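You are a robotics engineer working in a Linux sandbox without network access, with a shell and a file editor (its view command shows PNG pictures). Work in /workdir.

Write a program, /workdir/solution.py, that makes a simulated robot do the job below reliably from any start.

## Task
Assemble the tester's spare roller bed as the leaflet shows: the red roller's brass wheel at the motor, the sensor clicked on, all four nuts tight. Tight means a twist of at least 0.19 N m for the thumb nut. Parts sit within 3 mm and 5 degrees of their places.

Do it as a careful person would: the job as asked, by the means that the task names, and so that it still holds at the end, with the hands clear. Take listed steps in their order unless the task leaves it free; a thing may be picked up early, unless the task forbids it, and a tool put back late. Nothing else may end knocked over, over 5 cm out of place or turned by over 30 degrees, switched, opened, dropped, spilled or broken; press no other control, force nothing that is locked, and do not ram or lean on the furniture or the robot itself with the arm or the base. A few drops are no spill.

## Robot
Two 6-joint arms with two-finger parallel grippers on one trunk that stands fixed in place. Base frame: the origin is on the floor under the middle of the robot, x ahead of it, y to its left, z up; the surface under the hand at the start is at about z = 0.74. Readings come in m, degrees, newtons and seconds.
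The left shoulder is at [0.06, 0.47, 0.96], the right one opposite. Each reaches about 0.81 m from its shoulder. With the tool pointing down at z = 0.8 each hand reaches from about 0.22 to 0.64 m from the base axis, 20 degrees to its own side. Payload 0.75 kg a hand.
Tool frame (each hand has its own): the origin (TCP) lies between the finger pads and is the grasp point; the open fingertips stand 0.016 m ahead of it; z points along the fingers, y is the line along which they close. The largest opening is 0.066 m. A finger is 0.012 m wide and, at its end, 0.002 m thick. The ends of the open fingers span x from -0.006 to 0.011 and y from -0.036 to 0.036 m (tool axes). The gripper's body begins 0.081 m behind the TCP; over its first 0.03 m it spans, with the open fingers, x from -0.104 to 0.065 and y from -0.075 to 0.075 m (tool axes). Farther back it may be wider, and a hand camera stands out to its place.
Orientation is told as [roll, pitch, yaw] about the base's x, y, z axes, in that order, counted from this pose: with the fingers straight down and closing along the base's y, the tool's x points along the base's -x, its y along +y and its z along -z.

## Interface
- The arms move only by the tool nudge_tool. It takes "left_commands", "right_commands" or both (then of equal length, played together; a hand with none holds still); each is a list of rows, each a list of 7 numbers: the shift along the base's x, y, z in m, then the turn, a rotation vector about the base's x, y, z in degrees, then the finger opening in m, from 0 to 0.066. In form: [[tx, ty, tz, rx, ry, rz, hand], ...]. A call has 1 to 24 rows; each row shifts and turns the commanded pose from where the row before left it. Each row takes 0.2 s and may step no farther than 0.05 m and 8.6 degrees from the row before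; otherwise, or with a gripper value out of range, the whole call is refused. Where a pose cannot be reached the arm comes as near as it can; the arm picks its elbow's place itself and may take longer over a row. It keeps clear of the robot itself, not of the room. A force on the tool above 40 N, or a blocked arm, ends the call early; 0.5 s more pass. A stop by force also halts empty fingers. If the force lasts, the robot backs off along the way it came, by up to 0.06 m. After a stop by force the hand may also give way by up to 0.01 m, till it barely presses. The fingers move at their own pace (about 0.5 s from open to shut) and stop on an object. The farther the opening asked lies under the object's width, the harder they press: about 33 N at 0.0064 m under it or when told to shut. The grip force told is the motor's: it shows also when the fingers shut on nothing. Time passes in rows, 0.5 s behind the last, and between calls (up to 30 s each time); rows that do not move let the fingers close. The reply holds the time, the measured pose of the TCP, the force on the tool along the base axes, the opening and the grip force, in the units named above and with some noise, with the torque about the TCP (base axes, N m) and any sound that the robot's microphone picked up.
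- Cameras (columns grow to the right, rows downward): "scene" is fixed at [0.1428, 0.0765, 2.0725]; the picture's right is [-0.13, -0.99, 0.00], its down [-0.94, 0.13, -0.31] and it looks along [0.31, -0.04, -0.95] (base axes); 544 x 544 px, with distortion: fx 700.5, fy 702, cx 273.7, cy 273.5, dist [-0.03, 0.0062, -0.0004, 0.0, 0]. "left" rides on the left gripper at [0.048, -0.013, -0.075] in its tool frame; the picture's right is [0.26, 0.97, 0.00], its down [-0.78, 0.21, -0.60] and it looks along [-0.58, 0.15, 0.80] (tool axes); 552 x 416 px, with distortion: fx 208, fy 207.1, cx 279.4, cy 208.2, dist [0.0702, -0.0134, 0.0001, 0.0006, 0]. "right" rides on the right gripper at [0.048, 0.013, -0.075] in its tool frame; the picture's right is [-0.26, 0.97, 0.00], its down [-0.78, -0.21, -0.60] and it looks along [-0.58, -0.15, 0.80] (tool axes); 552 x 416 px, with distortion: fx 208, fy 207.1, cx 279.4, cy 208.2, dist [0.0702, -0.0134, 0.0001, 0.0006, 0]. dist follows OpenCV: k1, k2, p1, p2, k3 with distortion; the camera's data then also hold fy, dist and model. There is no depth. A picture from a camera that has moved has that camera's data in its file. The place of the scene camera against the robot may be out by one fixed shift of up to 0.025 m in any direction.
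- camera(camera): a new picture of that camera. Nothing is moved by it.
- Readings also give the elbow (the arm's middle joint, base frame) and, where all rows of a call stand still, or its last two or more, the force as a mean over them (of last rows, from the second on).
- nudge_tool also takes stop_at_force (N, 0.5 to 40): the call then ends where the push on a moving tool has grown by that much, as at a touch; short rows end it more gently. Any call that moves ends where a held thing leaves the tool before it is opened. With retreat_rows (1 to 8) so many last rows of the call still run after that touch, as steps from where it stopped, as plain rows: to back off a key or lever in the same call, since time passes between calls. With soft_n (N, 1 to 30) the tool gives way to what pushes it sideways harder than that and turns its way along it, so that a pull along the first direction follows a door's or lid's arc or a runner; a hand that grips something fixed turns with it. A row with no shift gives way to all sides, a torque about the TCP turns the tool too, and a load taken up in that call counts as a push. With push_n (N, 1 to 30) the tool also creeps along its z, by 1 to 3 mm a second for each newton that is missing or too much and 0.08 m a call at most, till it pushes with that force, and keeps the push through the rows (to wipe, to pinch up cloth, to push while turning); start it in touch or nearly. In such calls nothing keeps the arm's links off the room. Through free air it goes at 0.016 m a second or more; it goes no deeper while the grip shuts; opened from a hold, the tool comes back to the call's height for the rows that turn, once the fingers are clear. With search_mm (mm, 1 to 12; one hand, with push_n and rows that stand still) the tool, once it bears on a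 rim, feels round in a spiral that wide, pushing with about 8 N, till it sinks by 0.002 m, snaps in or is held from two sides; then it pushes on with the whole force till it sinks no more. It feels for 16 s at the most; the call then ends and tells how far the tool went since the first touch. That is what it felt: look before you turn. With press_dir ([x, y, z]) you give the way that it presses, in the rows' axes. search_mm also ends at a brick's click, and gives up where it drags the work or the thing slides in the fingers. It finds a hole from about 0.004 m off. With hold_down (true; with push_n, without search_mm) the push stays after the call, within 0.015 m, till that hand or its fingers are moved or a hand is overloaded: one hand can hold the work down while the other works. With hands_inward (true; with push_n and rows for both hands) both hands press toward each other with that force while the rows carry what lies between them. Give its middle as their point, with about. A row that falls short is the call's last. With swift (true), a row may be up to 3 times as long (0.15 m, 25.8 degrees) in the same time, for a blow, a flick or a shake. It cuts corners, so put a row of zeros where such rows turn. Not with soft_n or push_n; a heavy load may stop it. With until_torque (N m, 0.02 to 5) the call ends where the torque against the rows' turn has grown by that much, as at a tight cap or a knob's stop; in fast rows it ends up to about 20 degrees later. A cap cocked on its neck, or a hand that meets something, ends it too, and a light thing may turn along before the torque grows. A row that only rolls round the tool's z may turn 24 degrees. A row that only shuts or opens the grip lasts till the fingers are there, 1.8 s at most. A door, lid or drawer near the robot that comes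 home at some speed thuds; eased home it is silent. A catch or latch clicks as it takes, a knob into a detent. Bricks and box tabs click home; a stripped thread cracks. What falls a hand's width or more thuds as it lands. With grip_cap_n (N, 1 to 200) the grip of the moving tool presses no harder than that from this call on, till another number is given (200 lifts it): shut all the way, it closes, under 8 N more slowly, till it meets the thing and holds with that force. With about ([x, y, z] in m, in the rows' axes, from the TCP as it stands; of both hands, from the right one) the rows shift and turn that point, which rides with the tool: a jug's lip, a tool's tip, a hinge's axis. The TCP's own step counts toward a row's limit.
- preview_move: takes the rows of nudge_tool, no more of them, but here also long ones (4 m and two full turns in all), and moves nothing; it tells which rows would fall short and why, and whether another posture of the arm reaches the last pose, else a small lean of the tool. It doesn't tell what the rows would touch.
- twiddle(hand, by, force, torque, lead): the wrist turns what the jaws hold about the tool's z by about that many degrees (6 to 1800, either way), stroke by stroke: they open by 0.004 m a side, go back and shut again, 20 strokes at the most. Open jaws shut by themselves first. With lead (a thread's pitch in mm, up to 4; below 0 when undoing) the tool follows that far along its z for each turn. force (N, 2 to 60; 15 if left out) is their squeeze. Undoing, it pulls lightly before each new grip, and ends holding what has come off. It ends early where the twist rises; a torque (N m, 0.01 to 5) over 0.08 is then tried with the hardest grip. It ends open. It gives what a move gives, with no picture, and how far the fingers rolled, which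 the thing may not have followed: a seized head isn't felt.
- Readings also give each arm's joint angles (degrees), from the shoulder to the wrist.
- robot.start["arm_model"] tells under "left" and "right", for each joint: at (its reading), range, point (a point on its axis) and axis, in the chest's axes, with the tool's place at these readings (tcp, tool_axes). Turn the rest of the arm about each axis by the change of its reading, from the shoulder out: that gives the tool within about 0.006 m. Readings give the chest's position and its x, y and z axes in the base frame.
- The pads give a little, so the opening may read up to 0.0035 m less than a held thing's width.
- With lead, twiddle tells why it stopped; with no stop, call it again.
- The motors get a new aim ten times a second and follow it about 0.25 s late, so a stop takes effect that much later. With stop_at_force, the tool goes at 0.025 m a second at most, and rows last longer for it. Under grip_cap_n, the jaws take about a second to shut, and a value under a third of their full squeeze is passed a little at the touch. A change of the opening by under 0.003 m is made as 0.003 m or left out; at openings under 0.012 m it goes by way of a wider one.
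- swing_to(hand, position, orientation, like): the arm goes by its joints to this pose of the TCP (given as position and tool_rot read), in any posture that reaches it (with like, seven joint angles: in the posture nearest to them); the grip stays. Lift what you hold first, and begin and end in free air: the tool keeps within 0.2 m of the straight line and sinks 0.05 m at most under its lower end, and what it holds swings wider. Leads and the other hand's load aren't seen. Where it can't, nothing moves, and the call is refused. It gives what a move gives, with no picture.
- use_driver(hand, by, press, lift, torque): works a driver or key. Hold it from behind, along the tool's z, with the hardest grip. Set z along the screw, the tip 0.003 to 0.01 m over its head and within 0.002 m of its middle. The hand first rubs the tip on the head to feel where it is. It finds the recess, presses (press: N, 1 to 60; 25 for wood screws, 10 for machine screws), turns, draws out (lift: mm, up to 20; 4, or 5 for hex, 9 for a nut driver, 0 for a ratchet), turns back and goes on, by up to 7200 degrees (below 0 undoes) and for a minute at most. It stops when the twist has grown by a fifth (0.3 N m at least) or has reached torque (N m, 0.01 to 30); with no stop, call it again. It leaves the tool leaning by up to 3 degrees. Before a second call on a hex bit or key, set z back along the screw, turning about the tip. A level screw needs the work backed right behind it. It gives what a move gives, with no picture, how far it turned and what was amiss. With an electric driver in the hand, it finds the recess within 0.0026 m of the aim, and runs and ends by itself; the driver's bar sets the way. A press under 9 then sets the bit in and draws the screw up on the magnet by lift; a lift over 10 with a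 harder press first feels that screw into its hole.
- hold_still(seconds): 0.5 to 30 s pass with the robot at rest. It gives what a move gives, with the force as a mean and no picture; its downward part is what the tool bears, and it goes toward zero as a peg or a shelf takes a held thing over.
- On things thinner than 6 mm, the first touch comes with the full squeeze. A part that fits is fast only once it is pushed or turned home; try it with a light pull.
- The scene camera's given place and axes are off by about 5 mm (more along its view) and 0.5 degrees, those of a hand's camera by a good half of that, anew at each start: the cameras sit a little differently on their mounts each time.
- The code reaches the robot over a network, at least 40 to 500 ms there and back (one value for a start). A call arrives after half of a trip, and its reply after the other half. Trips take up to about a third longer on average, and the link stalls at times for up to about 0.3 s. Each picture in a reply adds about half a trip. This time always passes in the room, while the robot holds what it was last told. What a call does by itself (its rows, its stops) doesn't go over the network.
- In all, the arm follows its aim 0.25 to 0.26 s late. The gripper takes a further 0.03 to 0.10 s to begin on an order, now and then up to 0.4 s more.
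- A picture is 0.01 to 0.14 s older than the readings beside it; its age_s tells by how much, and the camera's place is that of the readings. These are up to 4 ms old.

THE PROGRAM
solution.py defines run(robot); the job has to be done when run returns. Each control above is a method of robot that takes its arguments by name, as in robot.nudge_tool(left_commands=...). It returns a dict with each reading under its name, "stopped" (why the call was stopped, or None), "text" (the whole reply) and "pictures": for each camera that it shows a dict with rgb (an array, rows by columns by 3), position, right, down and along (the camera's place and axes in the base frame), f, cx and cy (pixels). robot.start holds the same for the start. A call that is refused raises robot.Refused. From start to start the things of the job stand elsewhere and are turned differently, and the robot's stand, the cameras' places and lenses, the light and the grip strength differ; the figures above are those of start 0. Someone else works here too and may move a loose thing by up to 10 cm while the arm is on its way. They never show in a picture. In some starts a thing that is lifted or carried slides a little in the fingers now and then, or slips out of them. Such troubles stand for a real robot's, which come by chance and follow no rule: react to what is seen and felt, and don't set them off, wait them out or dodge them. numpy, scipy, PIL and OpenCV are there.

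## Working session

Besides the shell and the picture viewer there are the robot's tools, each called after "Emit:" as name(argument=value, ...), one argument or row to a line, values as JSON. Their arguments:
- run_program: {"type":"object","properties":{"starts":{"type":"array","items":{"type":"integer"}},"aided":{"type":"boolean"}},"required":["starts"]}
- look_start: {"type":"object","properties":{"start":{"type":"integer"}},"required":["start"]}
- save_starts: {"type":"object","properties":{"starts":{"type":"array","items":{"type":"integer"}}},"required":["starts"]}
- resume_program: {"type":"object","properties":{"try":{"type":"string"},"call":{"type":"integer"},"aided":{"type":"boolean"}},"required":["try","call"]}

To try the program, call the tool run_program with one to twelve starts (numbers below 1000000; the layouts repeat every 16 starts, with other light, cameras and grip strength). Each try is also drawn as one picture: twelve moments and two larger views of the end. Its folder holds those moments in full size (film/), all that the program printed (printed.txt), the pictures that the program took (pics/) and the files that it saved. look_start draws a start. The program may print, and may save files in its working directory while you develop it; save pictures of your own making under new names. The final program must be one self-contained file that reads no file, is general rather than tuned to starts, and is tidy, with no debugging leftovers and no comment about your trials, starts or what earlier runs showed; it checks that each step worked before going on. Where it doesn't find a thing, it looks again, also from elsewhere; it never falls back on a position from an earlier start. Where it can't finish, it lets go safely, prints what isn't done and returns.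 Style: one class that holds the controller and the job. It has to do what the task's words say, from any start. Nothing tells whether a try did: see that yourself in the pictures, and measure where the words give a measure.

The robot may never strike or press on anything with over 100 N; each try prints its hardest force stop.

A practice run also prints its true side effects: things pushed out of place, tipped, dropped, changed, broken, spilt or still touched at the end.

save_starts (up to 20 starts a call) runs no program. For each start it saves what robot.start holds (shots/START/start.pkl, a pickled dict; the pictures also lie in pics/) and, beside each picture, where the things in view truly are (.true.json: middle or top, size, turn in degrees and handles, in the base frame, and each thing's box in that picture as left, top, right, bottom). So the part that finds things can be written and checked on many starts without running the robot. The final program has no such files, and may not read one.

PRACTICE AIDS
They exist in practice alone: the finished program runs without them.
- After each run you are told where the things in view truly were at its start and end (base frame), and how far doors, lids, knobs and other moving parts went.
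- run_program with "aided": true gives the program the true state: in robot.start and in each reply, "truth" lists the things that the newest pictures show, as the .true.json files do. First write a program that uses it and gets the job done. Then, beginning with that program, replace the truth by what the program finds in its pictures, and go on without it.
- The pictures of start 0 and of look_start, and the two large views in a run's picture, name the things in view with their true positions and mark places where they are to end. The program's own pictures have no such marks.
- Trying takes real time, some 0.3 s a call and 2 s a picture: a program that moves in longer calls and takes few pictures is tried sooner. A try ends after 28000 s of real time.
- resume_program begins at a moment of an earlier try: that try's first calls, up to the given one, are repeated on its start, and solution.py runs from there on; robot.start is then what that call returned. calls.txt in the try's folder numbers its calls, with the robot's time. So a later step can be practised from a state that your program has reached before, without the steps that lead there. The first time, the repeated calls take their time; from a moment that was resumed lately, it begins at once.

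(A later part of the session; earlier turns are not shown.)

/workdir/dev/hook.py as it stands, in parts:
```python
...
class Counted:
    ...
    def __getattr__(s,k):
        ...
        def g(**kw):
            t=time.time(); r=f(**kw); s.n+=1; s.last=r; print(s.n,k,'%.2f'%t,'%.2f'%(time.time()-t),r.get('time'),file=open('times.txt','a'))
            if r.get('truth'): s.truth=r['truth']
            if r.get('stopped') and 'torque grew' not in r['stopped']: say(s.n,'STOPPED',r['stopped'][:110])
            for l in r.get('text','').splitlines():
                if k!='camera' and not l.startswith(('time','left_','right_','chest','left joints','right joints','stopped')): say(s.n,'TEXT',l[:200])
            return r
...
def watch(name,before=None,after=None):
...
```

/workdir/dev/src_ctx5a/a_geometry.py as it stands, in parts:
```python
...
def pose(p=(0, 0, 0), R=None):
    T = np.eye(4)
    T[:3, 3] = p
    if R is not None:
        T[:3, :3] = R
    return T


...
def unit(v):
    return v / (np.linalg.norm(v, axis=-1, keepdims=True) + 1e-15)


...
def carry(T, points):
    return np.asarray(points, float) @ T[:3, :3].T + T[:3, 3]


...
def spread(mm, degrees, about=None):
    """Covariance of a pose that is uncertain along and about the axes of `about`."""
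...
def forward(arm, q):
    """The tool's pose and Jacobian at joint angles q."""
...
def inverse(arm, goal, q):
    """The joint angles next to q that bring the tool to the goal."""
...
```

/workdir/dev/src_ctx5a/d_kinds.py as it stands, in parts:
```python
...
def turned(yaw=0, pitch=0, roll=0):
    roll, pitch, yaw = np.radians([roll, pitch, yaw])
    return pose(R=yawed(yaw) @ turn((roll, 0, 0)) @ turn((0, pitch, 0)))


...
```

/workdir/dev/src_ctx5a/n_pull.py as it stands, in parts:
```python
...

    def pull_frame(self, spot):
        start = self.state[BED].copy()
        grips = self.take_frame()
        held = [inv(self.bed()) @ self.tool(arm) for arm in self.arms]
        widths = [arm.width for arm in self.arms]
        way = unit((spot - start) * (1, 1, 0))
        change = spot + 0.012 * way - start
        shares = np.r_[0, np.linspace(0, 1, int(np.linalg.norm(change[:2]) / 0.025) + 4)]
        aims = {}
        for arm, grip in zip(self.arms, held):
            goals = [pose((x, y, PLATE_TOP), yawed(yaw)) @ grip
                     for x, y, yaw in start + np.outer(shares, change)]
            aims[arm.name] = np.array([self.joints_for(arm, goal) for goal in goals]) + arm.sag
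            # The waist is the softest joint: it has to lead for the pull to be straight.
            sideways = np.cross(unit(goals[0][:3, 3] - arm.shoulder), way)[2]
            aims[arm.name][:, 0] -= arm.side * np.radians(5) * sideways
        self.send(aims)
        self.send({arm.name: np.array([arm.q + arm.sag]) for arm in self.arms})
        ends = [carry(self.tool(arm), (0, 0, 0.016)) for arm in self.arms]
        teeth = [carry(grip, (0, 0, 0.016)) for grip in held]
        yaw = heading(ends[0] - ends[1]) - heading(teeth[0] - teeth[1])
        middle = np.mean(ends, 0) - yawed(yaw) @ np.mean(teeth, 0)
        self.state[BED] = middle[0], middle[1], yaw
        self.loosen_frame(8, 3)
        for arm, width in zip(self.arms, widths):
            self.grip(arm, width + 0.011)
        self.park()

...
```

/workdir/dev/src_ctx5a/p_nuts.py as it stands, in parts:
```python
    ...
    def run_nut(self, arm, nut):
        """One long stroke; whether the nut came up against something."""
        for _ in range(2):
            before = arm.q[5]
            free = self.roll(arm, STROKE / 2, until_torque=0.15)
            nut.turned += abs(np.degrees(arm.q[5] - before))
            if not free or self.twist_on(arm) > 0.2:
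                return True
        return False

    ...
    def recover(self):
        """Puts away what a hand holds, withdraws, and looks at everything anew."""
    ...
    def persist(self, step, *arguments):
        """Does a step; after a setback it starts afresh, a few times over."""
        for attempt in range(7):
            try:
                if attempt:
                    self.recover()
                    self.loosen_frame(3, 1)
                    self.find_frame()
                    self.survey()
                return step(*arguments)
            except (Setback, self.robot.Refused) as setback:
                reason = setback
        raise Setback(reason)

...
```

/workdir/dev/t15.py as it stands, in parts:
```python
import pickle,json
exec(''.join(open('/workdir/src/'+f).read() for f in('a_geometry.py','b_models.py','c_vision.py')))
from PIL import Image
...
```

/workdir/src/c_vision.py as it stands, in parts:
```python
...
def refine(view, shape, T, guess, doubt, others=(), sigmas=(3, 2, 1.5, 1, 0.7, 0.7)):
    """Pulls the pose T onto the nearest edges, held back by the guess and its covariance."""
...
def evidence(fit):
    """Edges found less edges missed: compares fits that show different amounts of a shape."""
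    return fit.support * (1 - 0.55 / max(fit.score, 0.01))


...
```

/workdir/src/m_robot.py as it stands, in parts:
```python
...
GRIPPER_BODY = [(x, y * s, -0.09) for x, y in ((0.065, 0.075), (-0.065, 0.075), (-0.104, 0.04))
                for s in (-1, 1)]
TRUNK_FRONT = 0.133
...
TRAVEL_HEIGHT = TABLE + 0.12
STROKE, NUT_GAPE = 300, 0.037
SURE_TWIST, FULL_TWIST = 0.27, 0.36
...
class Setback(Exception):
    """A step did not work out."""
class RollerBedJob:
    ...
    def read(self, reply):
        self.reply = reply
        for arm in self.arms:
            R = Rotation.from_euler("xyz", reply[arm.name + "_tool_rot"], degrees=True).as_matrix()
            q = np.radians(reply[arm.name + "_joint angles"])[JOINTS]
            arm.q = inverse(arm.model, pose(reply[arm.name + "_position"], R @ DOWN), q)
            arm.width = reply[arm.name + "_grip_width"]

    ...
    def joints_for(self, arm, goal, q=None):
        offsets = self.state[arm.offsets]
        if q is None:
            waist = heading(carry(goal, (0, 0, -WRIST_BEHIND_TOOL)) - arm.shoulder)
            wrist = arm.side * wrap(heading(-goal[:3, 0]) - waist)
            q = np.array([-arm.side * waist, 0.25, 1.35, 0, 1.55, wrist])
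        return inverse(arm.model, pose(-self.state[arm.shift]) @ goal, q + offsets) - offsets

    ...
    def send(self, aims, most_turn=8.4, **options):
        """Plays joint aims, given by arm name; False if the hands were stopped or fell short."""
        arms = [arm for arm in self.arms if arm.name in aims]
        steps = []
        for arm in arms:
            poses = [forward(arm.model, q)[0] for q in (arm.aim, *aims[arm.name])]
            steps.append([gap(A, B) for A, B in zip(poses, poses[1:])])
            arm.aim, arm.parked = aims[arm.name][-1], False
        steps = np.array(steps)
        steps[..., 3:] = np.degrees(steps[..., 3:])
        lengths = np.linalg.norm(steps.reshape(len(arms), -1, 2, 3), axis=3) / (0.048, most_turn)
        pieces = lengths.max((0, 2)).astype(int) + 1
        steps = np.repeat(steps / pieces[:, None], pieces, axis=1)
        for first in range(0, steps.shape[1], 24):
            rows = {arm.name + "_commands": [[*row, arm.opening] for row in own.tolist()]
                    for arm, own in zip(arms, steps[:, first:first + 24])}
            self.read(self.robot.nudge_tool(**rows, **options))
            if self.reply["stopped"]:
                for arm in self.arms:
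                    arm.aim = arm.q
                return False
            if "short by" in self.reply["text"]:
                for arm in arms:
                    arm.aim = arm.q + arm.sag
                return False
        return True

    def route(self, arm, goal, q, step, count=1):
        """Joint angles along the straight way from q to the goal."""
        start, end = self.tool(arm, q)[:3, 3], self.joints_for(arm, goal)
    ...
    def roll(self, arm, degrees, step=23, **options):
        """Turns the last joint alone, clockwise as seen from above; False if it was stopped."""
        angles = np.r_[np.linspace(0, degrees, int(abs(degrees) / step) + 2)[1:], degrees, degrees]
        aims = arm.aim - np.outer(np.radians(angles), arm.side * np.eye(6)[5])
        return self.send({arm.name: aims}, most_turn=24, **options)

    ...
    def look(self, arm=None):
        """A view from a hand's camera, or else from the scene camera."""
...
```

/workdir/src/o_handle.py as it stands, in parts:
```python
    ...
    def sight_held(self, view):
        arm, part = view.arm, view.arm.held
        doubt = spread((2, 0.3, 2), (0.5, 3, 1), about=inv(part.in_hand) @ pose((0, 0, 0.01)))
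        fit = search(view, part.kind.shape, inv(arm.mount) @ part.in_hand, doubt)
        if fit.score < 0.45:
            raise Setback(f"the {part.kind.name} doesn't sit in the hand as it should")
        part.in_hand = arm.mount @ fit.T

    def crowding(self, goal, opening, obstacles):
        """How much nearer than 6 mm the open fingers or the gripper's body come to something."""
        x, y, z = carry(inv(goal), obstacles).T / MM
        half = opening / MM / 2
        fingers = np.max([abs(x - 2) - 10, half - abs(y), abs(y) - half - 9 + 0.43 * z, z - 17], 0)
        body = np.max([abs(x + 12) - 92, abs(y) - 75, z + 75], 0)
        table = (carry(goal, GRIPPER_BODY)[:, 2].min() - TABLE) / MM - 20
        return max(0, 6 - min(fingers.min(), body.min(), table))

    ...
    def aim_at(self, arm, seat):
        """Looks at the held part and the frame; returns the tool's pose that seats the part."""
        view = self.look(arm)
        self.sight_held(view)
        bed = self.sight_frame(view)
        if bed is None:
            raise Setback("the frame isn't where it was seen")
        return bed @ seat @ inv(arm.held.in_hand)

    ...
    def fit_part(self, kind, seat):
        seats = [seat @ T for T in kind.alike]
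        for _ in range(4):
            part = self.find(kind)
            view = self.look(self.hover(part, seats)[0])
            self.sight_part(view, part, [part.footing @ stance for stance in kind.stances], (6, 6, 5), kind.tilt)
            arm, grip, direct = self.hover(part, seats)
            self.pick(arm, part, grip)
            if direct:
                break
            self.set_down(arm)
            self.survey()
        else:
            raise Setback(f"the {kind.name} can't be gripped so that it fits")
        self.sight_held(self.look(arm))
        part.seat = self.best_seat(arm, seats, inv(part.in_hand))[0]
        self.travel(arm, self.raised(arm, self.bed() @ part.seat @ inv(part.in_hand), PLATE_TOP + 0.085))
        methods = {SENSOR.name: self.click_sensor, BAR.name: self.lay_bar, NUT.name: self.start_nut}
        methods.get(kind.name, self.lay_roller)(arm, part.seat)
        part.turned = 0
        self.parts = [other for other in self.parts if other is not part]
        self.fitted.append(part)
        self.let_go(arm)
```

View /workdir/pics/a.png

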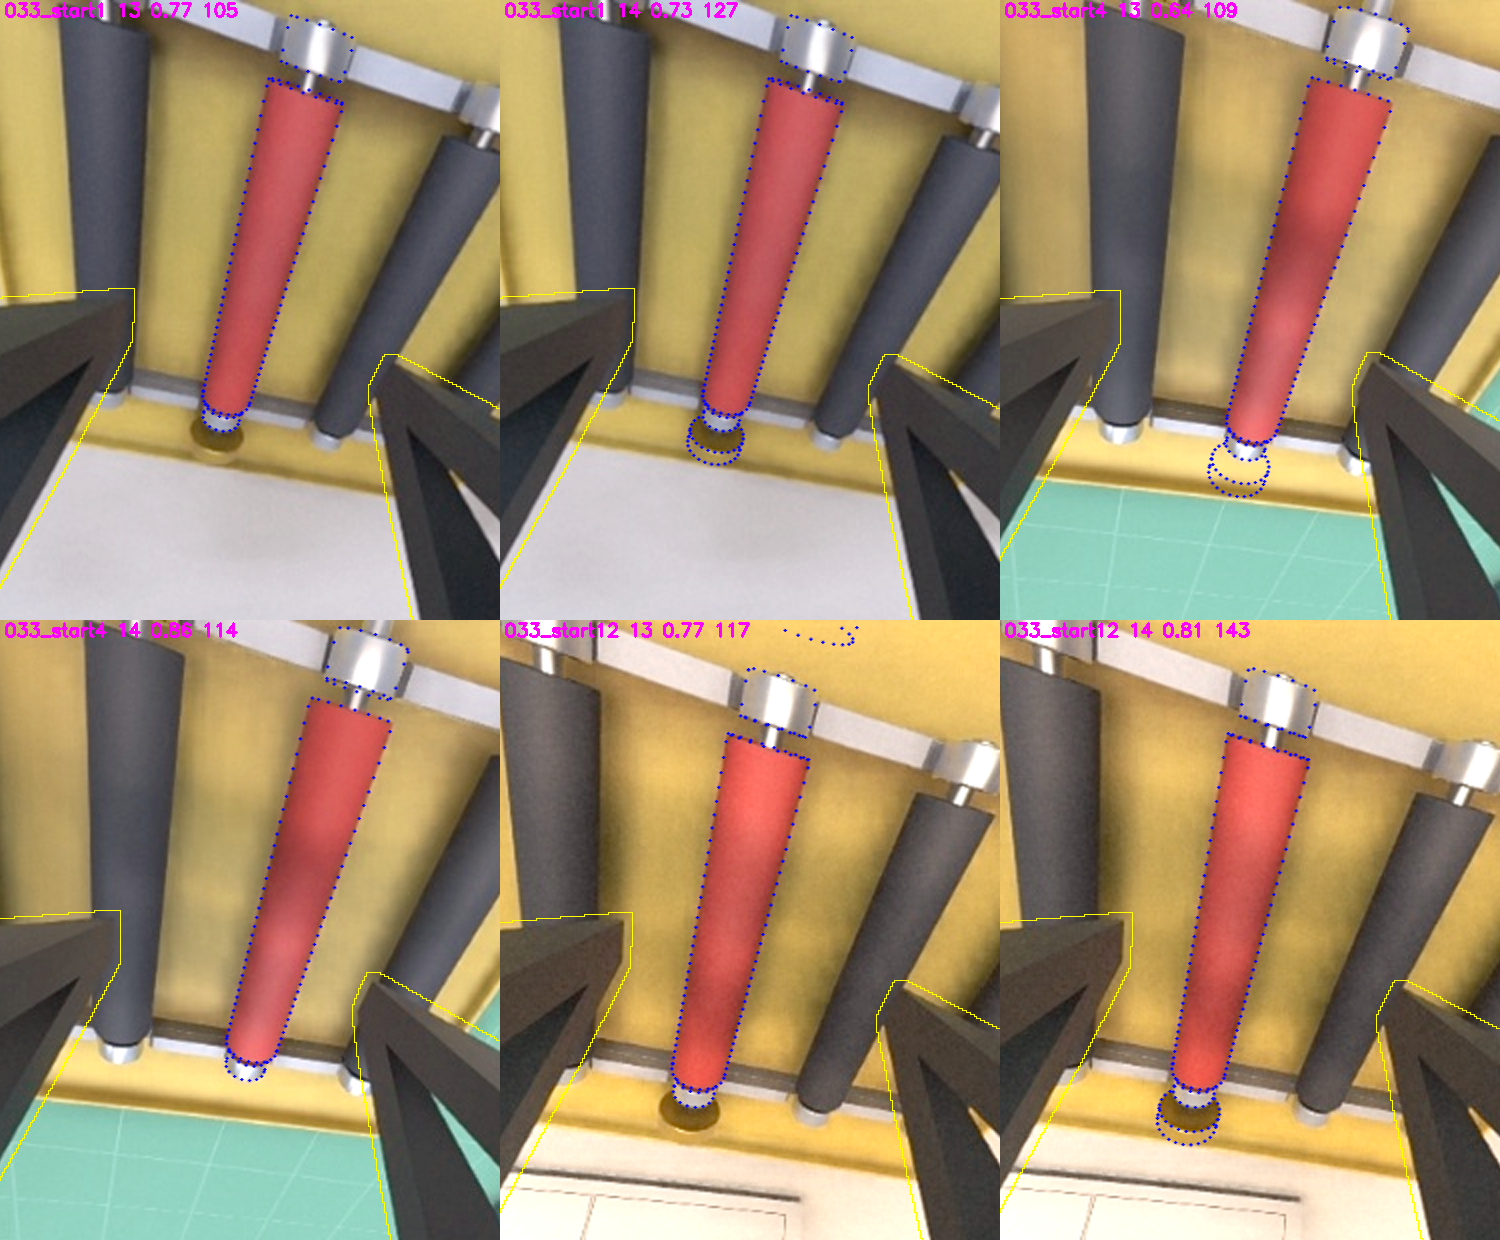

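```bash
cd /workdir; cat > dev/ed.py <<'E'
def sub(f,a,b):
    f='/workdir/src/'+f; s=open(f).read(); assert s.count(a)==1,(f,a,s.count(a)); open(f,'w').write(s.replace(a,b))
E
python3 - <<'E'
exec(open('/workdir/dev/ed.py').read())
sub('c_vision.py','(1 - 0.55 / max','(1 - 0.33 / max')
sub('m_robot.py','''            if "short by" in self.reply["text"]:
                for arm in arms:
                    arm.aim = arm.q + arm.sag
                return False
''','''            if "short by" in self.reply["text"]:
                for arm in arms:
                    if arm.name + " hand out of reach" in self.reply["text"]:
                        arm.aim = arm.q + arm.sag
                    elif first + 24 < steps.shape[1]:
                        arm.aim = arm.q + arm.sag
                return False
''')
sub('m_robot.py','''                    if arm.name + " hand out of reach" in self.reply["text"]:
                        arm.aim = arm.q + arm.sag
                    elif first + 24 < steps.shape[1]:
                        arm.aim = arm.q + arm.sag
''','''                    if arm.name + " hand" in self.reply["text"] or first + 24 < steps.shape[1]:
                        arm.aim = arm.q + arm.sag
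''')
sub('n_pull.py','''            aims[arm.name] = np.array([self.joints_for(arm, goal) for goal in goals]) + arm.sag
            # The waist is the softest joint: it has to lead for the pull to be straight.
            sideways = np.cross(unit(goals[0][:3, 3] - arm.shoulder), way)[2]
            aims[arm.name][:, 0] -= arm.side * np.radians(5) * sideways
        self.send(aims)
''','''            path = np.array([self.joints_for(arm, goal) for goal in goals]) + arm.sag
            # The waist is the softest joint: it has to lead for the pull to be straight.
            sideways = np.cross(unit(goals[0][:3, 3] - arm.shoulder), way)[2]
            path[:, 0] -= arm.side * np.radians(5) * sideways
            aims[arm.name] = [self.clear_of_trunk(arm, q) for q in path]
        self.send(aims)
''')
sub('n_pull.py','''    def pull_frame(self, spot):''','''    def clear_of_trunk(self, arm, q):
        T = forward(arm.model, q)[0]
        lack = max(0, TRUNK_FRONT + 0.006 - carry(T, GRIPPER_BODY)[:, 0].min())
        return inverse(arm.model, pose((lack, 0, 0)) @ T, q)

    def pull_frame(self, spot):''')
sub('o_handle.py','''    def crowding(self''','''    def check_wheel(self, view):
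        """Makes sure that the held red roller has its wheel at the expected end."""
        held = inv(view.arm.mount) @ view.arm.held.in_hand
        expected, reverse = (evidence(refine(view, DRIVE_ROLLER.shape, T, T, spread(0.5, 0.2)))
                             for T in (held, held @ turned(180)))
        if reverse > expected + 3:
            raise Setback("the red roller is the other way round")
        return expected, reverse

    def crowding(self''')
sub('o_handle.py','''        self.sight_held(self.look(arm))
        part.seat =''','''        view = self.look(arm)
        self.sight_held(view)
        if kind is DRIVE_ROLLER:
            self.check_wheel(view)
        part.seat =''')
sub('p_nuts.py','''        """One long stroke; whether the nut came up against something."""
        for _ in range(2):
            before = arm.q[5]
            free = self.roll(arm, STROKE / 2, until_torque=0.15)
''','''        """One long stroke, slower near the seat; whether the nut came up against something."""
        pieces = 1 if nut.turned + STROKE < SLOW_FROM else 2
        for _ in range(pieces):
            before = arm.q[5]
            step = 23 if nut.turned + STROKE / pieces < SLOW_FROM else 8
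            free = self.roll(arm, STROKE / pieces, step, until_torque=0.15)
''')
sub('m_robot.py','STROKE, NUT_GAPE = 300, 0.037','STROKE, SLOW_FROM, NUT_GAPE = 300, 2000, 0.037')
sub('p_nuts.py','''        self.recover()


def run''','''        try:
            self.recover()
        except (Setback, self.robot.Refused) as setback:
            print(f"The hands aren't parked: {setback}.")


def run''')
E
cat >> dev/hook.py <<'E'
watch('check_wheel',None,lambda s,r,*a:(np.array(r),))
E
sed -i "s/'right joints','stopped'))/'right joints','stopped','stops so far'))/" dev/hook.py
echo "exec(open('/workdir/dev/hook.py').read())" > solution.py; python3 -c "
exec(open('/workdir/dev/hook.py').read()); print('ok')"
```

```text
ok
```

Emit:
run_program(
  starts=[0,1,3,4,5,7,9,10,12,13,14,15],
  aided=true,
)

```text
start 0: the program ran to its end; ended at 1740 s after 995 calls; force stops 2, the hardest at 49 N; side effects: none; picture: runs/034_start0/film.png
truly, at the start (base frame, m): roller bed frame middle [0.536, 0.031, 0.77], turned -90.0 degrees; drive roller middle [0.612, 0.284, 0.759], turned -83.0 degrees; idle roller middle [0.593, 0.378, 0.759], turned -83.0 degrees; idle roller middle [0.599, 0.331, 0.759], turned -83.0 degrees; idle roller middle [0.61, 0.235, 0.759], turned -83.0 degrees; clamp bar middle [0.58, -0.235, 0.758], turned -90.0 degrees; clamp bar middle [0.661, -0.219, 0.758], turned 108.0 degrees; speed sensor middle [0.479, -0.35, 0.756], turned -95.0 degrees; thumb nut middle [0.515, -0.133, 0.751], turned 90.0 degrees; thumb nut middle [0.493, -0.185, 0.751], turned 90.0 degrees; thumb nut middle [0.436, -0.257, 0.747], turned -140.0 degrees; thumb nut middle [0.493, -0.289, 0.751], turned 90.0 degrees; clamp tray middle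 [0.56, -0.235, 0.746], turned -90.0 degrees; roller tray middle [0.602, 0.306, 0.748], turned -83.0 degrees
truly, at the end (base frame, m): roller bed frame middle [0.323, 0.024, 0.77], turned -89.0 degrees; drive roller middle [0.311, 0.09, 0.772], turned -89.0 degrees; idle roller middle [0.306, -0.044, 0.772], turned -89.0 degrees; idle roller middle [0.305, -0.009, 0.772], turned -89.0 degrees; idle roller middle [0.303, 0.057, 0.772], turned -89.0 degrees; clamp bar middle [0.243, 0.022, 0.786], turned -89.0 degrees; clamp bar middle [0.365, 0.024, 0.786], turned 91.0 degrees; speed sensor middle [0.305, 0.024, 0.765], turned -89.0 degrees; thumb nut middle [0.246, -0.076, 0.799], turned 160.0 degrees; thumb nut middle [0.368, -0.073, 0.799], turned 150.0 degrees; thumb nut middle [0.242, 0.12, 0.799], turned -58.0 degrees; thumb nut middle [0.364, 0.123, 0.799], turned 156.0 degrees; playmat middle [0.536, 0.562, 0.76], its own corners [[0.465, 0.656, 0.745], [0.483, 0.478, 0.746], [0.608, 0.467, 0.778], [0.596, 0.656, 0.745]], 29% lying open; mat tray middle [0.535, 0.565, 0.757], turned -90.0 degrees; yellow plug middle [0.245, 0.777, 0.746], turned 0.0 degrees; red plug middle [0.345, 0.782, 0.746], turned 0.0 degrees
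The roller bed is assembled.

start 1: the program ran to its end; ended at 1336 s after 744 calls; force stops 0; side effects: none; picture: runs/034_start1/film.png
truly, at the start (base frame, m): roller bed frame middle [0.515, -0.009, 0.77], turned -171.0 degrees; drive roller middle [0.529, 0.25, 0.759], turned -77.0 degrees; idle roller middle [0.5, 0.342, 0.759], turned -77.0 degrees; idle roller middle [0.511, 0.295, 0.759], turned -77.0 degrees; idle roller middle [0.533, 0.202, 0.759], turned -77.0 degrees; clamp bar middle [0.53, -0.285, 0.758], turned -90.0 degrees; clamp bar middle [0.58, -0.285, 0.758], turned -90.0 degrees; speed sensor middle [0.455, -0.385, 0.756], turned -90.0 degrees; thumb nut middle [0.465, -0.183, 0.751], turned 90.0 degrees; thumb nut middle [0.443, -0.235, 0.751], turned 90.0 degrees; thumb nut middle [0.465, -0.287, 0.751], turned 90.0 degrees; thumb nut middle [0.392, -0.339, 0.747], turned 19.0 degrees; clamp tray middle [0.51, -0.285, 0.746], turned -90.0 degrees; roller tray middle [0.516, 0.271, 0.748], turned -77.0 degrees
truly, at the end (base frame, m): roller bed frame middle [0.363, -0.044, 0.77], turned -171.0 degrees; drive roller middle [0.428, -0.024, 0.772], turned -171.0 degrees; idle roller middle [0.294, -0.035, 0.772], turned -171.0 degrees; idle roller middle [0.328, -0.031, 0.772], turned -171.0 degrees; idle roller middle [0.394, -0.022, 0.772], turned -171.0 degrees; clamp bar middle [0.351, 0.034, 0.786], turned -171.0 degrees; clamp bar middle [0.369, -0.087, 0.786], turned -171.0 degrees; speed sensor middle [0.361, -0.026, 0.765], turned 9.0 degrees; thumb nut middle [0.255, 0.02, 0.799], turned 174.0 degrees; thumb nut middle [0.467, -0.071, 0.799], turned 140.0 degrees; thumb nut middle [0.273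, -0.1, 0.799], turned 170.0 degrees; thumb nut middle [0.448, 0.049, 0.799], turned 111.0 degrees; playmat middle [0.486, 0.512, 0.76], its own corners [[0.415, 0.606, 0.745], [0.432, 0.429, 0.746], [0.558, 0.417, 0.778], [0.546, 0.606, 0.745]], 29% lying open; mat tray middle [0.485, 0.515, 0.757], turned -90.0 degrees; red plug middle [0.295, 0.733, 0.746], turned 0.0 degrees; yellow plug middle [0.195, 0.728, 0.746], turned 0.0 degrees
The roller bed is assembled.

start 3: the program ran to its end; ended at 404 s after 223 calls; force stops 0; side effects: none; picture: runs/034_start3/film.png
truly, at the start (base frame, m): roller bed frame middle [0.502, 0.001, 0.77], turned -78.0 degrees; drive roller middle [0.564, 0.252, 0.759], turned -96.0 degrees; idle roller middle [0.567, 0.349, 0.759], turned -96.0 degrees; idle roller middle [0.562, 0.301, 0.759], turned -96.0 degrees; idle roller middle [0.551, 0.206, 0.759], turned -96.0 degrees; clamp bar middle [0.58, -0.285, 0.758], turned -90.0 degrees; clamp bar middle [0.659, -0.161, 0.758], turned -98.0 degrees; speed sensor middle [0.505, -0.385, 0.756], turned -90.0 degrees; thumb nut middle [0.515, -0.183, 0.751], turned 90.0 degrees; thumb nut middle [0.493, -0.235, 0.751], turned 90.0 degrees; thumb nut middle [0.335, -0.296, 0.747], turned -155.0 degrees; thumb nut middle [0.437, -0.327, 0.747], turned 3.0 degrees; roller tray middle [0.559, 0.276, 0.748], turned -96.0 degrees; playmat middle [0.536, 0.512, 0.76], its own corners [[0.465, 0.606, 0.745], [0.483, 0.428, 0.746], [0.608, 0.417, 0.778], [0.596, 0.606, 0.745]], 29% lying open; clamp tray middle [0.56, -0.285, 0.746], turned -90.0 degrees; mat tray middle [0.535, 0.515, 0.757], turned -90.0 degrees
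truly, at the end (base frame, m): roller bed frame middle [0.336, 0.004, 0.77], turned -90.0 degrees; drive roller middle [0.325, 0.071, 0.772], turned -89.0 degrees; idle roller middle [0.316, 0.037, 0.772], turned -90.0 degrees; idle roller middle [0.317, -0.029, 0.772], turned -89.0 degrees; idle roller middle [0.318, -0.062, 0.772], turned -90.0 degrees; clamp bar middle [0.378, 0.004, 0.786], turned -89.0 degrees; clamp bar middle [0.304, -0.223, 0.746], turned -150.0 degrees; speed sensor middle [0.317, 0.004, 0.765], turned -90.0 degrees; thumb nut middle [0.515, -0.183, 0.751], turned 90.0 degrees; thumb nut middle [0.493, -0.235, 0.751], turned 90.0 degrees; thumb nut middle [0.335, -0.296, 0.747], turned -155.0 degrees; thumb nut middle [0.437, -0.327, 0.747], turned 3.0 degrees; clamp tray middle [0.56, -0.285, 0.746], turned -90.0 degrees; playmat middle [0.536, 0.512, 0.76], its own corners [[0.465, 0.606, 0.745], [0.483, 0.428, 0.746], [0.608, 0.417, 0.778], [0.596, 0.606, 0.745]], 29% lying open; mat tray middle [0.535, 0.515, 0.757], turned -90.0 degrees; roller tray middle [0.559, 0.276, 0.748], turned -96.0 degrees
Stopped: a place is out of reach. Not done: clamp bar, thumb nut, thumb nut, thumb nut, thumb nut
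The hands aren't parked: a place is out of reach.

start 4: the program ran to its end; ended at 1706 s after 831 calls; force stops 2, the hardest at 44 N; side effects: none; picture: runs/034_start4/film.png
truly, at the start (base frame, m): roller bed frame middle [0.573, 0.027, 0.77], turned 5.0 degrees; drive roller middle [0.568, 0.295, 0.759], turned -87.0 degrees; idle roller middle [0.556, 0.39, 0.759], turned -87.0 degrees; idle roller middle [0.558, 0.342, 0.759], turned -87.0 degrees; idle roller middle [0.562, 0.247, 0.759], turned -87.0 degrees; clamp bar middle [0.522, -0.264, 0.758], turned -89.0 degrees; clamp bar middle [0.625, -0.26, 0.756], turned -112.0 degrees; speed sensor middle [0.348, -0.315, 0.752], turned -136.0 degrees; thumb nut middle [0.465, -0.133, 0.751], turned 90.0 degrees; thumb nut middle [0.443, -0.185, 0.751], turned 90.0 degrees; thumb nut middle [0.451, -0.226, 0.751], turned 167.0 degrees; thumb nut middle [0.353, -0.232, 0.747], turned -62.0 degrees; clamp tray middle [0.51, -0.235, 0.746], turned -90.0 degrees; roller tray middle [0.559, 0.317, 0.748], turned -87.0 degrees
truly, at the end (base frame, m): roller bed frame middle [0.354, -0.011, 0.77], turned 2.0 degrees; drive roller middle [0.287, -0.024, 0.772], turned 2.0 degrees; idle roller middle [0.421, -0.027, 0.772], turned -178.0 degrees; idle roller middle [0.322, -0.032, 0.772], turned -178.0 degrees; idle roller middle [0.387, -0.029, 0.772], turned -179.0 degrees; clamp bar middle [0.353, 0.031, 0.786], turned -179.0 degrees; clamp bar middle [0.356, -0.091, 0.786], turned -179.0 degrees; speed sensor middle [0.354, -0.03, 0.765], turned 2.0 degrees; thumb nut middle [0.454, -0.088, 0.799], turned 132.0 degrees; thumb nut middle [0.45, 0.034, 0.799], turned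 149.0 degrees; thumb nut middle [0.255, 0.029, 0.799], turned -167.0 degrees; thumb nut middle [0.258, -0.093, 0.799], turned -10.0 degrees; playmat middle [0.486, 0.562, 0.76], its own corners [[0.415, 0.656, 0.745], [0.433, 0.478, 0.746], [0.558, 0.467, 0.778], [0.546, 0.656, 0.745]], 29% lying open; mat tray middle [0.485, 0.565, 0.757], turned -90.0 degrees; red plug middle [0.295, 0.782, 0.746], turned 0.0 degrees; yellow plug middle [0.195, 0.777, 0.746], turned 0.0 degrees
The roller bed is assembled.

start 5: the program ran to its end; ended at 1740 s after 899 calls; force stops 1, the hardest at 40 N; side effects: none; picture: runs/034_start5/film.png
truly, at the start (base frame, m): roller bed frame middle [0.417, 0.027, 0.77], turned 178.0 degrees; drive roller middle [0.554, 0.239, 0.759], turned -89.0 degrees; idle roller middle [0.545, 0.334, 0.759], turned -89.0 degrees; idle roller middle [0.546, 0.286, 0.759], turned -89.0 degrees; idle roller middle [0.547, 0.19, 0.759], turned -89.0 degrees; clamp bar middle [0.524, -0.264, 0.758], turned 97.0 degrees; clamp bar middle [0.58, -0.285, 0.758], turned -90.0 degrees; speed sensor middle [0.455, -0.385, 0.756], turned -90.0 degrees; thumb nut middle [0.465, -0.183, 0.751], turned 90.0 degrees; thumb nut middle [0.443, -0.235, 0.751], turned 90.0 degrees; thumb nut middle [0.448, -0.332, 0.751], turned -92.0 degrees; thumb nut middle [0.363, -0.344, 0.747], turned -167.0 degrees; roller tray middle [0.546, 0.261, 0.748], turned -89.0 degrees; clamp tray middle [0.51, -0.285, 0.746], turned -90.0 degrees
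truly, at the end (base frame, m): roller bed frame middle [0.364, -0.048, 0.77], turned -174.0 degrees; drive roller middle [0.43, -0.03, 0.772], turned -174.0 degrees; idle roller middle [0.295, -0.038, 0.772], turned -173.0 degrees; idle roller middle [0.33, -0.035, 0.772], turned -174.0 degrees; idle roller middle [0.395, -0.026, 0.772], turned -174.0 degrees; clamp bar middle [0.368, -0.092, 0.786], turned 6.0 degrees; clamp bar middle [0.356, 0.03, 0.786], turned -174.0 degrees; speed sensor middle [0.362, -0.03, 0.765], turned 7.0 degrees; thumb nut middle [0.258, 0.019, 0.799], turned 172.0 degrees; thumb nut middle [0.425, -0.226, 0.756], turned -6.0 degrees; thumb nut middle [0.452, 0.042, 0.799], turned -27.0 degrees; thumb nut middle [0.466, -0.08, 0.799], turned -108.0 degrees; playmat middle [0.486, 0.512, 0.76], its own corners [[0.415, 0.606, 0.745], [0.432, 0.429, 0.746], [0.558, 0.417, 0.778], [0.546, 0.606, 0.745]], 29% lying open; mat tray middle [0.485, 0.515, 0.757], turned -90.0 degrees; clamp tray middle [0.51, -0.285, 0.746], turned -90.0 degrees; roller tray middle [0.546, 0.261, 0.748], turned -89.0 degrees
Stopped: no thumb nut was found. Not done: thumb nut

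start 7: the program ran to its end; ended at 1342 s after 672 calls; force stops 0; side effects: none; picture: runs/034_start7/film.png
truly, at the start (base frame, m): roller bed frame middle [0.591, 0.05, 0.77], turned -102.0 degrees; drive roller middle [0.559, 0.309, 0.759], turned -90.0 degrees; idle roller middle [0.551, 0.405, 0.759], turned -90.0 degrees; idle roller middle [0.551, 0.357, 0.759], turned -90.0 degrees; idle roller middle [0.552, 0.261, 0.759], turned -90.0 degrees; clamp bar middle [0.58, -0.235, 0.758], turned -90.0 degrees; clamp bar middle [0.642, -0.3, 0.758], turned -99.0 degrees; speed sensor middle [0.505, -0.335, 0.756], turned -90.0 degrees; thumb nut middle [0.515, -0.133, 0.751], turned 90.0 degrees; thumb nut middle [0.493, -0.185, 0.751], turned 90.0 degrees; thumb nut middle [0.372, -0.249, 0.747], turned 130.0 degrees; thumb nut middle [0.31, -0.261, 0.747], turned 9.0 degrees; clamp tray middle [0.56, -0.235, 0.746], turned -90.0 degrees; roller tray middle [0.551, 0.332, 0.748], turned -90.0 degrees
truly, at the end (base frame, m): roller bed frame middle [0.329, 0.026, 0.77], turned -90.0 degrees; drive roller middle [0.318, 0.092, 0.772], turned -90.0 degrees; idle roller middle [0.31, -0.007, 0.772], turned -90.0 degrees; idle roller middle [0.309, -0.042, 0.772], turned -90.0 degrees; idle roller middle [0.309, 0.058, 0.772], turned -90.0 degrees; clamp bar middle [0.371, 0.025, 0.786], turned -90.0 degrees; clamp bar middle [0.249, 0.024, 0.786], turned -90.0 degrees; speed sensor middle [0.31, 0.026, 0.765], turned -89.0 degrees; thumb nut middle [0.372, -0.072, 0.799], turned 147.0 degrees; thumb nut middle [0.25, -0.073, 0.799], turned 168.0 degrees; thumb nut middle [0.371, 0.124, 0.799], turned -151.0 degrees; thumb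 nut middle [0.249, 0.123, 0.799], turned 94.0 degrees; playmat middle [0.536, 0.562, 0.76], its own corners [[0.465, 0.656, 0.745], [0.483, 0.478, 0.746], [0.608, 0.467, 0.778], [0.596, 0.656, 0.745]], 29% lying open; mat tray middle [0.535, 0.565, 0.757], turned -90.0 degrees; roller tray middle [0.551, 0.331, 0.748], turned -90.0 degrees; yellow plug middle [0.245, 0.777, 0.746], turned 0.0 degrees
The roller bed is assembled.

start 9: the program ran to its end; ended at 90 s after 48 calls; force stops 0; side effects: none; picture: runs/034_start9/film.png
truly, at the start (base frame, m): roller bed frame middle [0.572, -0.105, 0.77], turned -97.0 degrees; drive roller middle [0.522, 0.129, 0.759], turned -93.0 degrees; idle roller middle [0.518, 0.225, 0.759], turned -93.0 degrees; idle roller middle [0.516, 0.177, 0.759], turned -93.0 degrees; idle roller middle [0.512, 0.081, 0.759], turned -93.0 degrees; clamp bar middle [0.58, -0.385, 0.758], turned -90.0 degrees; clamp bar middle [0.655, -0.367, 0.755], turned 90.0 degrees; speed sensor middle [0.38, -0.456, 0.752], turned 153.0 degrees; thumb nut middle [0.515, -0.283, 0.751], turned 90.0 degrees; thumb nut middle [0.493, -0.335, 0.751], turned 90.0 degrees; thumb nut middle [0.437, -0.359, 0.747], turned -6.0 degrees; thumb nut middle [0.518, -0.485, 0.751], turned 159.0 degrees; roller tray middle [0.515, 0.152, 0.748], turned -93.0 degrees; clamp tray middle [0.56, -0.385, 0.746], turned -90.0 degrees; playmat middle [0.536, 0.412, 0.76], its own corners [[0.465, 0.506, 0.745], [0.482, 0.329, 0.746], [0.608, 0.317, 0.778], [0.596, 0.506, 0.745]], 29% lying open
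truly, at the end (base frame, m): roller bed frame middle [0.572, -0.105, 0.77], turned -97.0 degrees; drive roller middle [0.522, 0.129, 0.759], turned -93.0 degrees; idle roller middle [0.518, 0.225, 0.759], turned -93.0 degrees; idle roller middle [0.516, 0.177, 0.759], turned -93.0 degrees; idle roller middle [0.512, 0.081, 0.759], turned -93.0 degrees; clamp bar middle [0.58, -0.385, 0.758], turned -90.0 degrees; clamp bar middle [0.655, -0.367, 0.755], turned 90.0 degrees; speed sensor middle [0.38, -0.456, 0.752], turned 153.0 degrees; thumb nut middle [0.515, -0.283, 0.751], turned 90.0 degrees; thumb nut middle [0.493, -0.335, 0.751], turned 90.0 degrees; thumb nut middle [0.437, -0.359, 0.747], turned -6.0 degrees; thumb nut middle [0.518, -0.485, 0.751], turned 159.0 degrees; yellow plug middle [0.245, 0.628, 0.746], turned 0.0 degrees; red plug middle [0.345, 0.633, 0.746], turned 0.0 degrees; playmat middle [0.536, 0.412, 0.76], its own corners [[0.465, 0.506, 0.745], [0.482, 0.329, 0.746], [0.608, 0.317, 0.778], [0.596, 0.506, 0.745]], 29% lying open; mat tray middle [0.535, 0.415, 0.757], turned -90.0 degrees
Stopped: the frame is out of reach. Not done: sensor, red roller, idle roller, idle roller, idle roller, clamp bar, clamp bar, thumb nut, thumb nut, thumb nut, thumb nut

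start 10: the program ran to its end; ended at 587 s after 274 calls; force stops 0; side effects: none; picture: runs/034_start10/film.png
truly, at the start (base frame, m): roller bed frame middle [0.576, -0.051, 0.77], turned 17.0 degrees; drive roller middle [0.546, 0.183, 0.759], turned -93.0 degrees; idle roller middle [0.543, 0.28, 0.759], turned -93.0 degrees; idle roller middle [0.54, 0.232, 0.759], turned -93.0 degrees; idle roller middle [0.535, 0.136, 0.759], turned -93.0 degrees; clamp bar middle [0.577, -0.447, 0.758], turned -88.0 degrees; clamp bar middle [0.67, -0.346, 0.757], turned -72.0 degrees; speed sensor middle [0.375, -0.423, 0.752], turned 63.0 degrees; thumb nut middle [0.515, -0.233, 0.751], turned 90.0 degrees; thumb nut middle [0.493, -0.285, 0.751], turned 90.0 degrees; thumb nut middle [0.436, -0.352, 0.747], turned -28.0 degrees; thumb nut middle [0.471, -0.412, 0.751], turned 68.0 degrees; clamp tray middle [0.56, -0.335, 0.746], turned -90.0 degrees; roller tray middle [0.539, 0.207, 0.748], turned -93.0 degrees
truly, at the end (base frame, m): roller bed frame middle [0.348, -0.018, 0.77], turned -1.0 degrees; drive roller middle [0.281, -0.028, 0.772], turned -1.0 degrees; idle roller middle [0.315, -0.036, 0.772], turned 179.0 degrees; idle roller middle [0.38, -0.037, 0.772], turned 179.0 degrees; idle roller middle [0.414, -0.037, 0.772], turned 179.0 degrees; clamp bar middle [0.348, 0.024, 0.786], turned -1.0 degrees; clamp bar middle [0.67, -0.346, 0.757], turned -72.0 degrees; speed sensor middle [0.347, -0.036, 0.765], turned 179.0 degrees; thumb nut middle [0.515, -0.233, 0.751], turned 90.0 degrees; thumb nut middle [0.493, -0.285, 0.751], turned 90.0 degrees; thumb nut middle [0.436, -0.352, 0.747], turned -28.0 degrees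; thumb nut middle [0.471, -0.412, 0.751], turned 68.0 degrees; playmat middle [0.536, 0.462, 0.76], its own corners [[0.465, 0.556, 0.745], [0.483, 0.378, 0.746], [0.608, 0.367, 0.778], [0.596, 0.556, 0.745]], 29% lying open; mat tray middle [0.535, 0.465, 0.757], turned -90.0 degrees; clamp tray middle [0.56, -0.335, 0.746], turned -90.0 degrees
Stopped: a place is out of reach. Not done: clamp bar, thumb nut, thumb nut, thumb nut, thumb nut

start 12: the program ran to its end; ended at 1055 s after 528 calls; force stops 0; side effects: none; picture: runs/034_start12/film.png
truly, at the start (base frame, m): roller bed frame middle [0.537, 0.038, 0.77], turned 10.0 degrees; drive roller middle [0.561, 0.272, 0.759], turned -93.0 degrees; idle roller middle [0.559, 0.369, 0.759], turned -93.0 degrees; idle roller middle [0.556, 0.321, 0.759], turned -93.0 degrees; idle roller middle [0.551, 0.225, 0.759], turned -93.0 degrees; clamp bar middle [0.517, -0.296, 0.758], turned -75.0 degrees; clamp bar middle [0.633, -0.231, 0.746], turned 87.0 degrees; speed sensor middle [0.307, -0.311, 0.752], turned 171.0 degrees; thumb nut middle [0.465, -0.133, 0.751], turned 90.0 degrees; thumb nut middle [0.443, -0.185, 0.751], turned 90.0 degrees; thumb nut middle [0.309, -0.235, 0.747], turned 48.0 degrees; thumb nut middle [0.362, -0.24, 0.747], turned 172.0 degrees; roller tray middle [0.555, 0.296, 0.748], turned -93.0 degrees; clamp tray middle [0.51, -0.235, 0.746], turned -90.0 degrees
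truly, at the end (base frame, m): roller bed frame middle [0.355, -0.004, 0.77], turned 4.0 degrees; drive roller middle [0.288, -0.02, 0.772], turned 4.0 degrees; idle roller middle [0.389, -0.021, 0.772], turned -176.0 degrees; idle roller middle [0.324, -0.026, 0.772], turned -176.0 degrees; idle roller middle [0.423, -0.018, 0.772], turned -176.0 degrees; clamp bar middle [0.352, 0.039, 0.786], turned -176.0 degrees; clamp bar middle [0.36, -0.084, 0.786], turned 4.0 degrees; speed sensor middle [0.356, -0.022, 0.765], turned -176.0 degrees; thumb nut middle [0.464, -0.133, 0.751], turned 90.0 degrees; thumb nut middle [0.442, -0.185, 0.751], turned 90.0 degrees; thumb nut middle [0.263, -0.091, 0.799], turned 99.0 degrees; thumb nut middle [0.22, 0.057, 0.752], turned -132.0 degrees; playmat middle [0.486, 0.562, 0.76], its own corners [[0.415, 0.656, 0.745], [0.432, 0.479, 0.746], [0.558, 0.467, 0.778], [0.546, 0.656, 0.745]], 29% lying open; mat tray middle [0.485, 0.565, 0.757], turned -90.0 degrees; red plug middle [0.295, 0.783, 0.746], turned 0.0 degrees; yellow plug middle [0.195, 0.778, 0.746], turned 0.0 degrees
Stopped: the nut doesn't show on its stud. Not done: thumb nut, thumb nut, thumb nut

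start 13: the program ran to its end; ended at 368 s after 192 calls; force stops 0; side effects: bed bar is still touched; picture: runs/034_start13/film.png
truly, at the start (base frame, m): roller bed frame middle [0.489, -0.004, 0.77], turned -94.0 degrees; drive roller middle [0.556, 0.26, 0.759], turned -89.0 degrees; idle roller middle [0.546, 0.356, 0.759], turned -89.0 degrees; idle roller middle [0.547, 0.308, 0.759], turned -89.0 degrees; idle roller middle [0.549, 0.212, 0.759], turned -89.0 degrees; clamp bar middle [0.415, -0.436, 0.748], turned 177.0 degrees; clamp bar middle [0.619, -0.367, 0.757], turned -125.0 degrees; speed sensor middle [0.475, -0.385, 0.756], turned -94.0 degrees; thumb nut middle [0.465, -0.183, 0.751], turned 90.0 degrees; thumb nut middle [0.443, -0.235, 0.751], turned 90.0 degrees; thumb nut middle [0.485, -0.323, 0.751], turned 11.0 degrees; thumb nut middle [0.443, -0.339, 0.751], turned 90.0 degrees; clamp tray middle [0.51, -0.285, 0.746], turned -90.0 degrees
truly, at the end (base frame, m): roller bed frame middle [0.328, 0.008, 0.77], turned -90.0 degrees; drive roller middle [0.318, 0.075, 0.772], turned -90.0 degrees; idle roller middle [0.31, -0.058, 0.772], turned -91.0 degrees; idle roller middle [0.309, 0.042, 0.772], turned -90.0 degrees; idle roller middle [0.309, -0.025, 0.772], turned -91.0 degrees; clamp bar middle [0.294, -0.299, 0.834], turned -66.0 degrees; clamp bar middle [0.619, -0.367, 0.757], turned -125.0 degrees; speed sensor middle [0.31, 0.008, 0.765], turned -90.0 degrees; thumb nut middle [0.465, -0.183, 0.751], turned 90.0 degrees; thumb nut middle [0.443, -0.235, 0.751], turned 90.0 degrees; thumb nut middle [0.485, -0.323, 0.751], turned 11.0 degrees; thumb nut middle [0.443, -0.339, 0.751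], turned 90.0 degrees; clamp tray middle [0.51, -0.285, 0.746], turned -90.0 degrees; playmat middle [0.486, 0.512, 0.76], its own corners [[0.415, 0.606, 0.745], [0.432, 0.429, 0.746], [0.558, 0.417, 0.778], [0.546, 0.606, 0.745]], 29% lying open; mat tray middle [0.485, 0.515, 0.757], turned -90.0 degrees; roller tray middle [0.548, 0.283, 0.748], turned -89.0 degrees
Stopped: a place is out of reach. Not done: clamp bar, clamp bar, thumb nut, thumb nut, thumb nut, thumb nut
The hands aren't parked: a place is out of reach.

start 14: the program ran to its end; ended at 2037 s after 1145 calls; force stops 1, the hardest at 40 N; side effects: none; picture: runs/034_start14/film.png
truly, at the start (base frame, m): roller bed frame middle [0.459, -0.05, 0.77], turned -7.0 degrees; drive roller middle [0.55, 0.204, 0.759], turned -80.0 degrees; idle roller middle [0.525, 0.297, 0.759], turned -80.0 degrees; idle roller middle [0.534, 0.25, 0.759], turned -80.0 degrees; idle roller middle [0.55, 0.156, 0.759], turned -80.0 degrees; clamp bar middle [0.527, -0.367, 0.758], turned 79.0 degrees; clamp bar middle [0.606, -0.388, 0.758], turned 78.0 degrees; speed sensor middle [0.455, -0.435, 0.756], turned -90.0 degrees; thumb nut middle [0.465, -0.233, 0.751], turned 90.0 degrees; thumb nut middle [0.443, -0.285, 0.751], turned 90.0 degrees; thumb nut middle [0.428, -0.328, 0.751], turned 90.0 degrees; thumb nut middle [0.386, -0.398, 0.747], turned 30.0 degrees; clamp tray middle [0.51, -0.335, 0.746], turned -90.0 degrees
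truly, at the end (base frame, m): roller bed frame middle [0.346, -0.022, 0.77], turned -1.0 degrees; drive roller middle [0.279, -0.032, 0.772], turned -1.0 degrees; idle roller middle [0.412, -0.043, 0.772], turned 179.0 degrees; idle roller middle [0.378, -0.04, 0.772], turned 179.0 degrees; idle roller middle [0.313, -0.04, 0.772], turned 179.0 degrees; clamp bar middle [0.346, 0.021, 0.786], turned -1.0 degrees; clamp bar middle [0.343, -0.102, 0.786], turned -1.0 degrees; speed sensor middle [0.345, -0.04, 0.765], turned -1.0 degrees; thumb nut middle [0.334, -0.184, 0.747], turned 118.0 degrees; thumb nut middle [0.248, 0.022, 0.799], turned 173.0 degrees; thumb nut middle [0.442, -0.103, 0.799], turned -167.0 degrees; thumb nut middle [0.246, -0.099, 0.799], turned 152.0 degrees; playmat middle [0.486, 0.462, 0.76], its own corners [[0.415, 0.556, 0.745], [0.433, 0.378, 0.746], [0.558, 0.367, 0.778], [0.546, 0.556, 0.745]], 29% lying open; mat tray middle [0.485, 0.465, 0.757], turned -90.0 degrees; red plug middle [0.295, 0.682, 0.746], turned 0.0 degrees; yellow plug middle [0.195, 0.677, 0.746], turned 0.0 degrees
Stopped: the frame isn't where it was seen. Not done: thumb nut

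start 15: the program ran to its end; ended at 682 s after 312 calls; force stops 0; side effects: none; picture: runs/034_start15/film.png
truly, at the start (base frame, m): roller bed frame middle [0.466, -0.052, 0.77], turned 86.0 degrees; drive roller middle [0.569, 0.202, 0.759], turned -98.0 degrees; idle roller middle [0.575, 0.299, 0.759], turned -98.0 degrees; idle roller middle [0.568, 0.251, 0.759], turned -98.0 degrees; idle roller middle [0.555, 0.156, 0.759], turned -98.0 degrees; clamp bar middle [0.58, -0.335, 0.758], turned -90.0 degrees; clamp bar middle [0.675, -0.23, 0.748], turned -92.0 degrees; speed sensor middle [0.525, -0.441, 0.756], turned 116.0 degrees; thumb nut middle [0.515, -0.233, 0.751], turned 90.0 degrees; thumb nut middle [0.493, -0.285, 0.751], turned 90.0 degrees; thumb nut middle [0.539, -0.323, 0.751], turned -146.0 degrees; thumb nut middle [0.357, -0.366, 0.747], turned 138.0 degrees; clamp tray middle [0.56, -0.335, 0.746], turned -90.0 degrees
truly, at the end (base frame, m): roller bed frame middle [0.288, 0.006, 0.77], turned 92.0 degrees; drive roller middle [0.303, -0.06, 0.772], turned 92.0 degrees; idle roller middle [0.309, -0.027, 0.772], turned -88.0 degrees; idle roller middle [0.307, 0.039, 0.772], turned -88.0 degrees; idle roller middle [0.304, 0.073, 0.772], turned -88.0 degrees; clamp bar middle [0.245, 0.003, 0.786], turned 92.0 degrees; clamp bar middle [0.675, -0.23, 0.748], turned -92.0 degrees; speed sensor middle [0.307, 0.006, 0.765], turned -87.0 degrees; thumb nut middle [0.515, -0.233, 0.751], turned 90.0 degrees; thumb nut middle [0.493, -0.285, 0.751], turned 90.0 degrees; thumb nut middle [0.539, -0.323, 0.751], turned -146.0 degrees; thumb nut middle [0.357, -0.366, 0.747], turned 138.0 degrees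; playmat middle [0.536, 0.462, 0.76], its own corners [[0.465, 0.556, 0.745], [0.483, 0.378, 0.746], [0.608, 0.367, 0.778], [0.596, 0.556, 0.745]], 29% lying open; mat tray middle [0.535, 0.465, 0.757], turned -90.0 degrees; clamp tray middle [0.56, -0.335, 0.746], turned -90.0 degrees; roller tray middle [0.565, 0.226, 0.748], turned -98.0 degrees
Stopped: a place is out of reach. Not done: clamp bar, thumb nut, thumb nut, thumb nut, thumb nut
```

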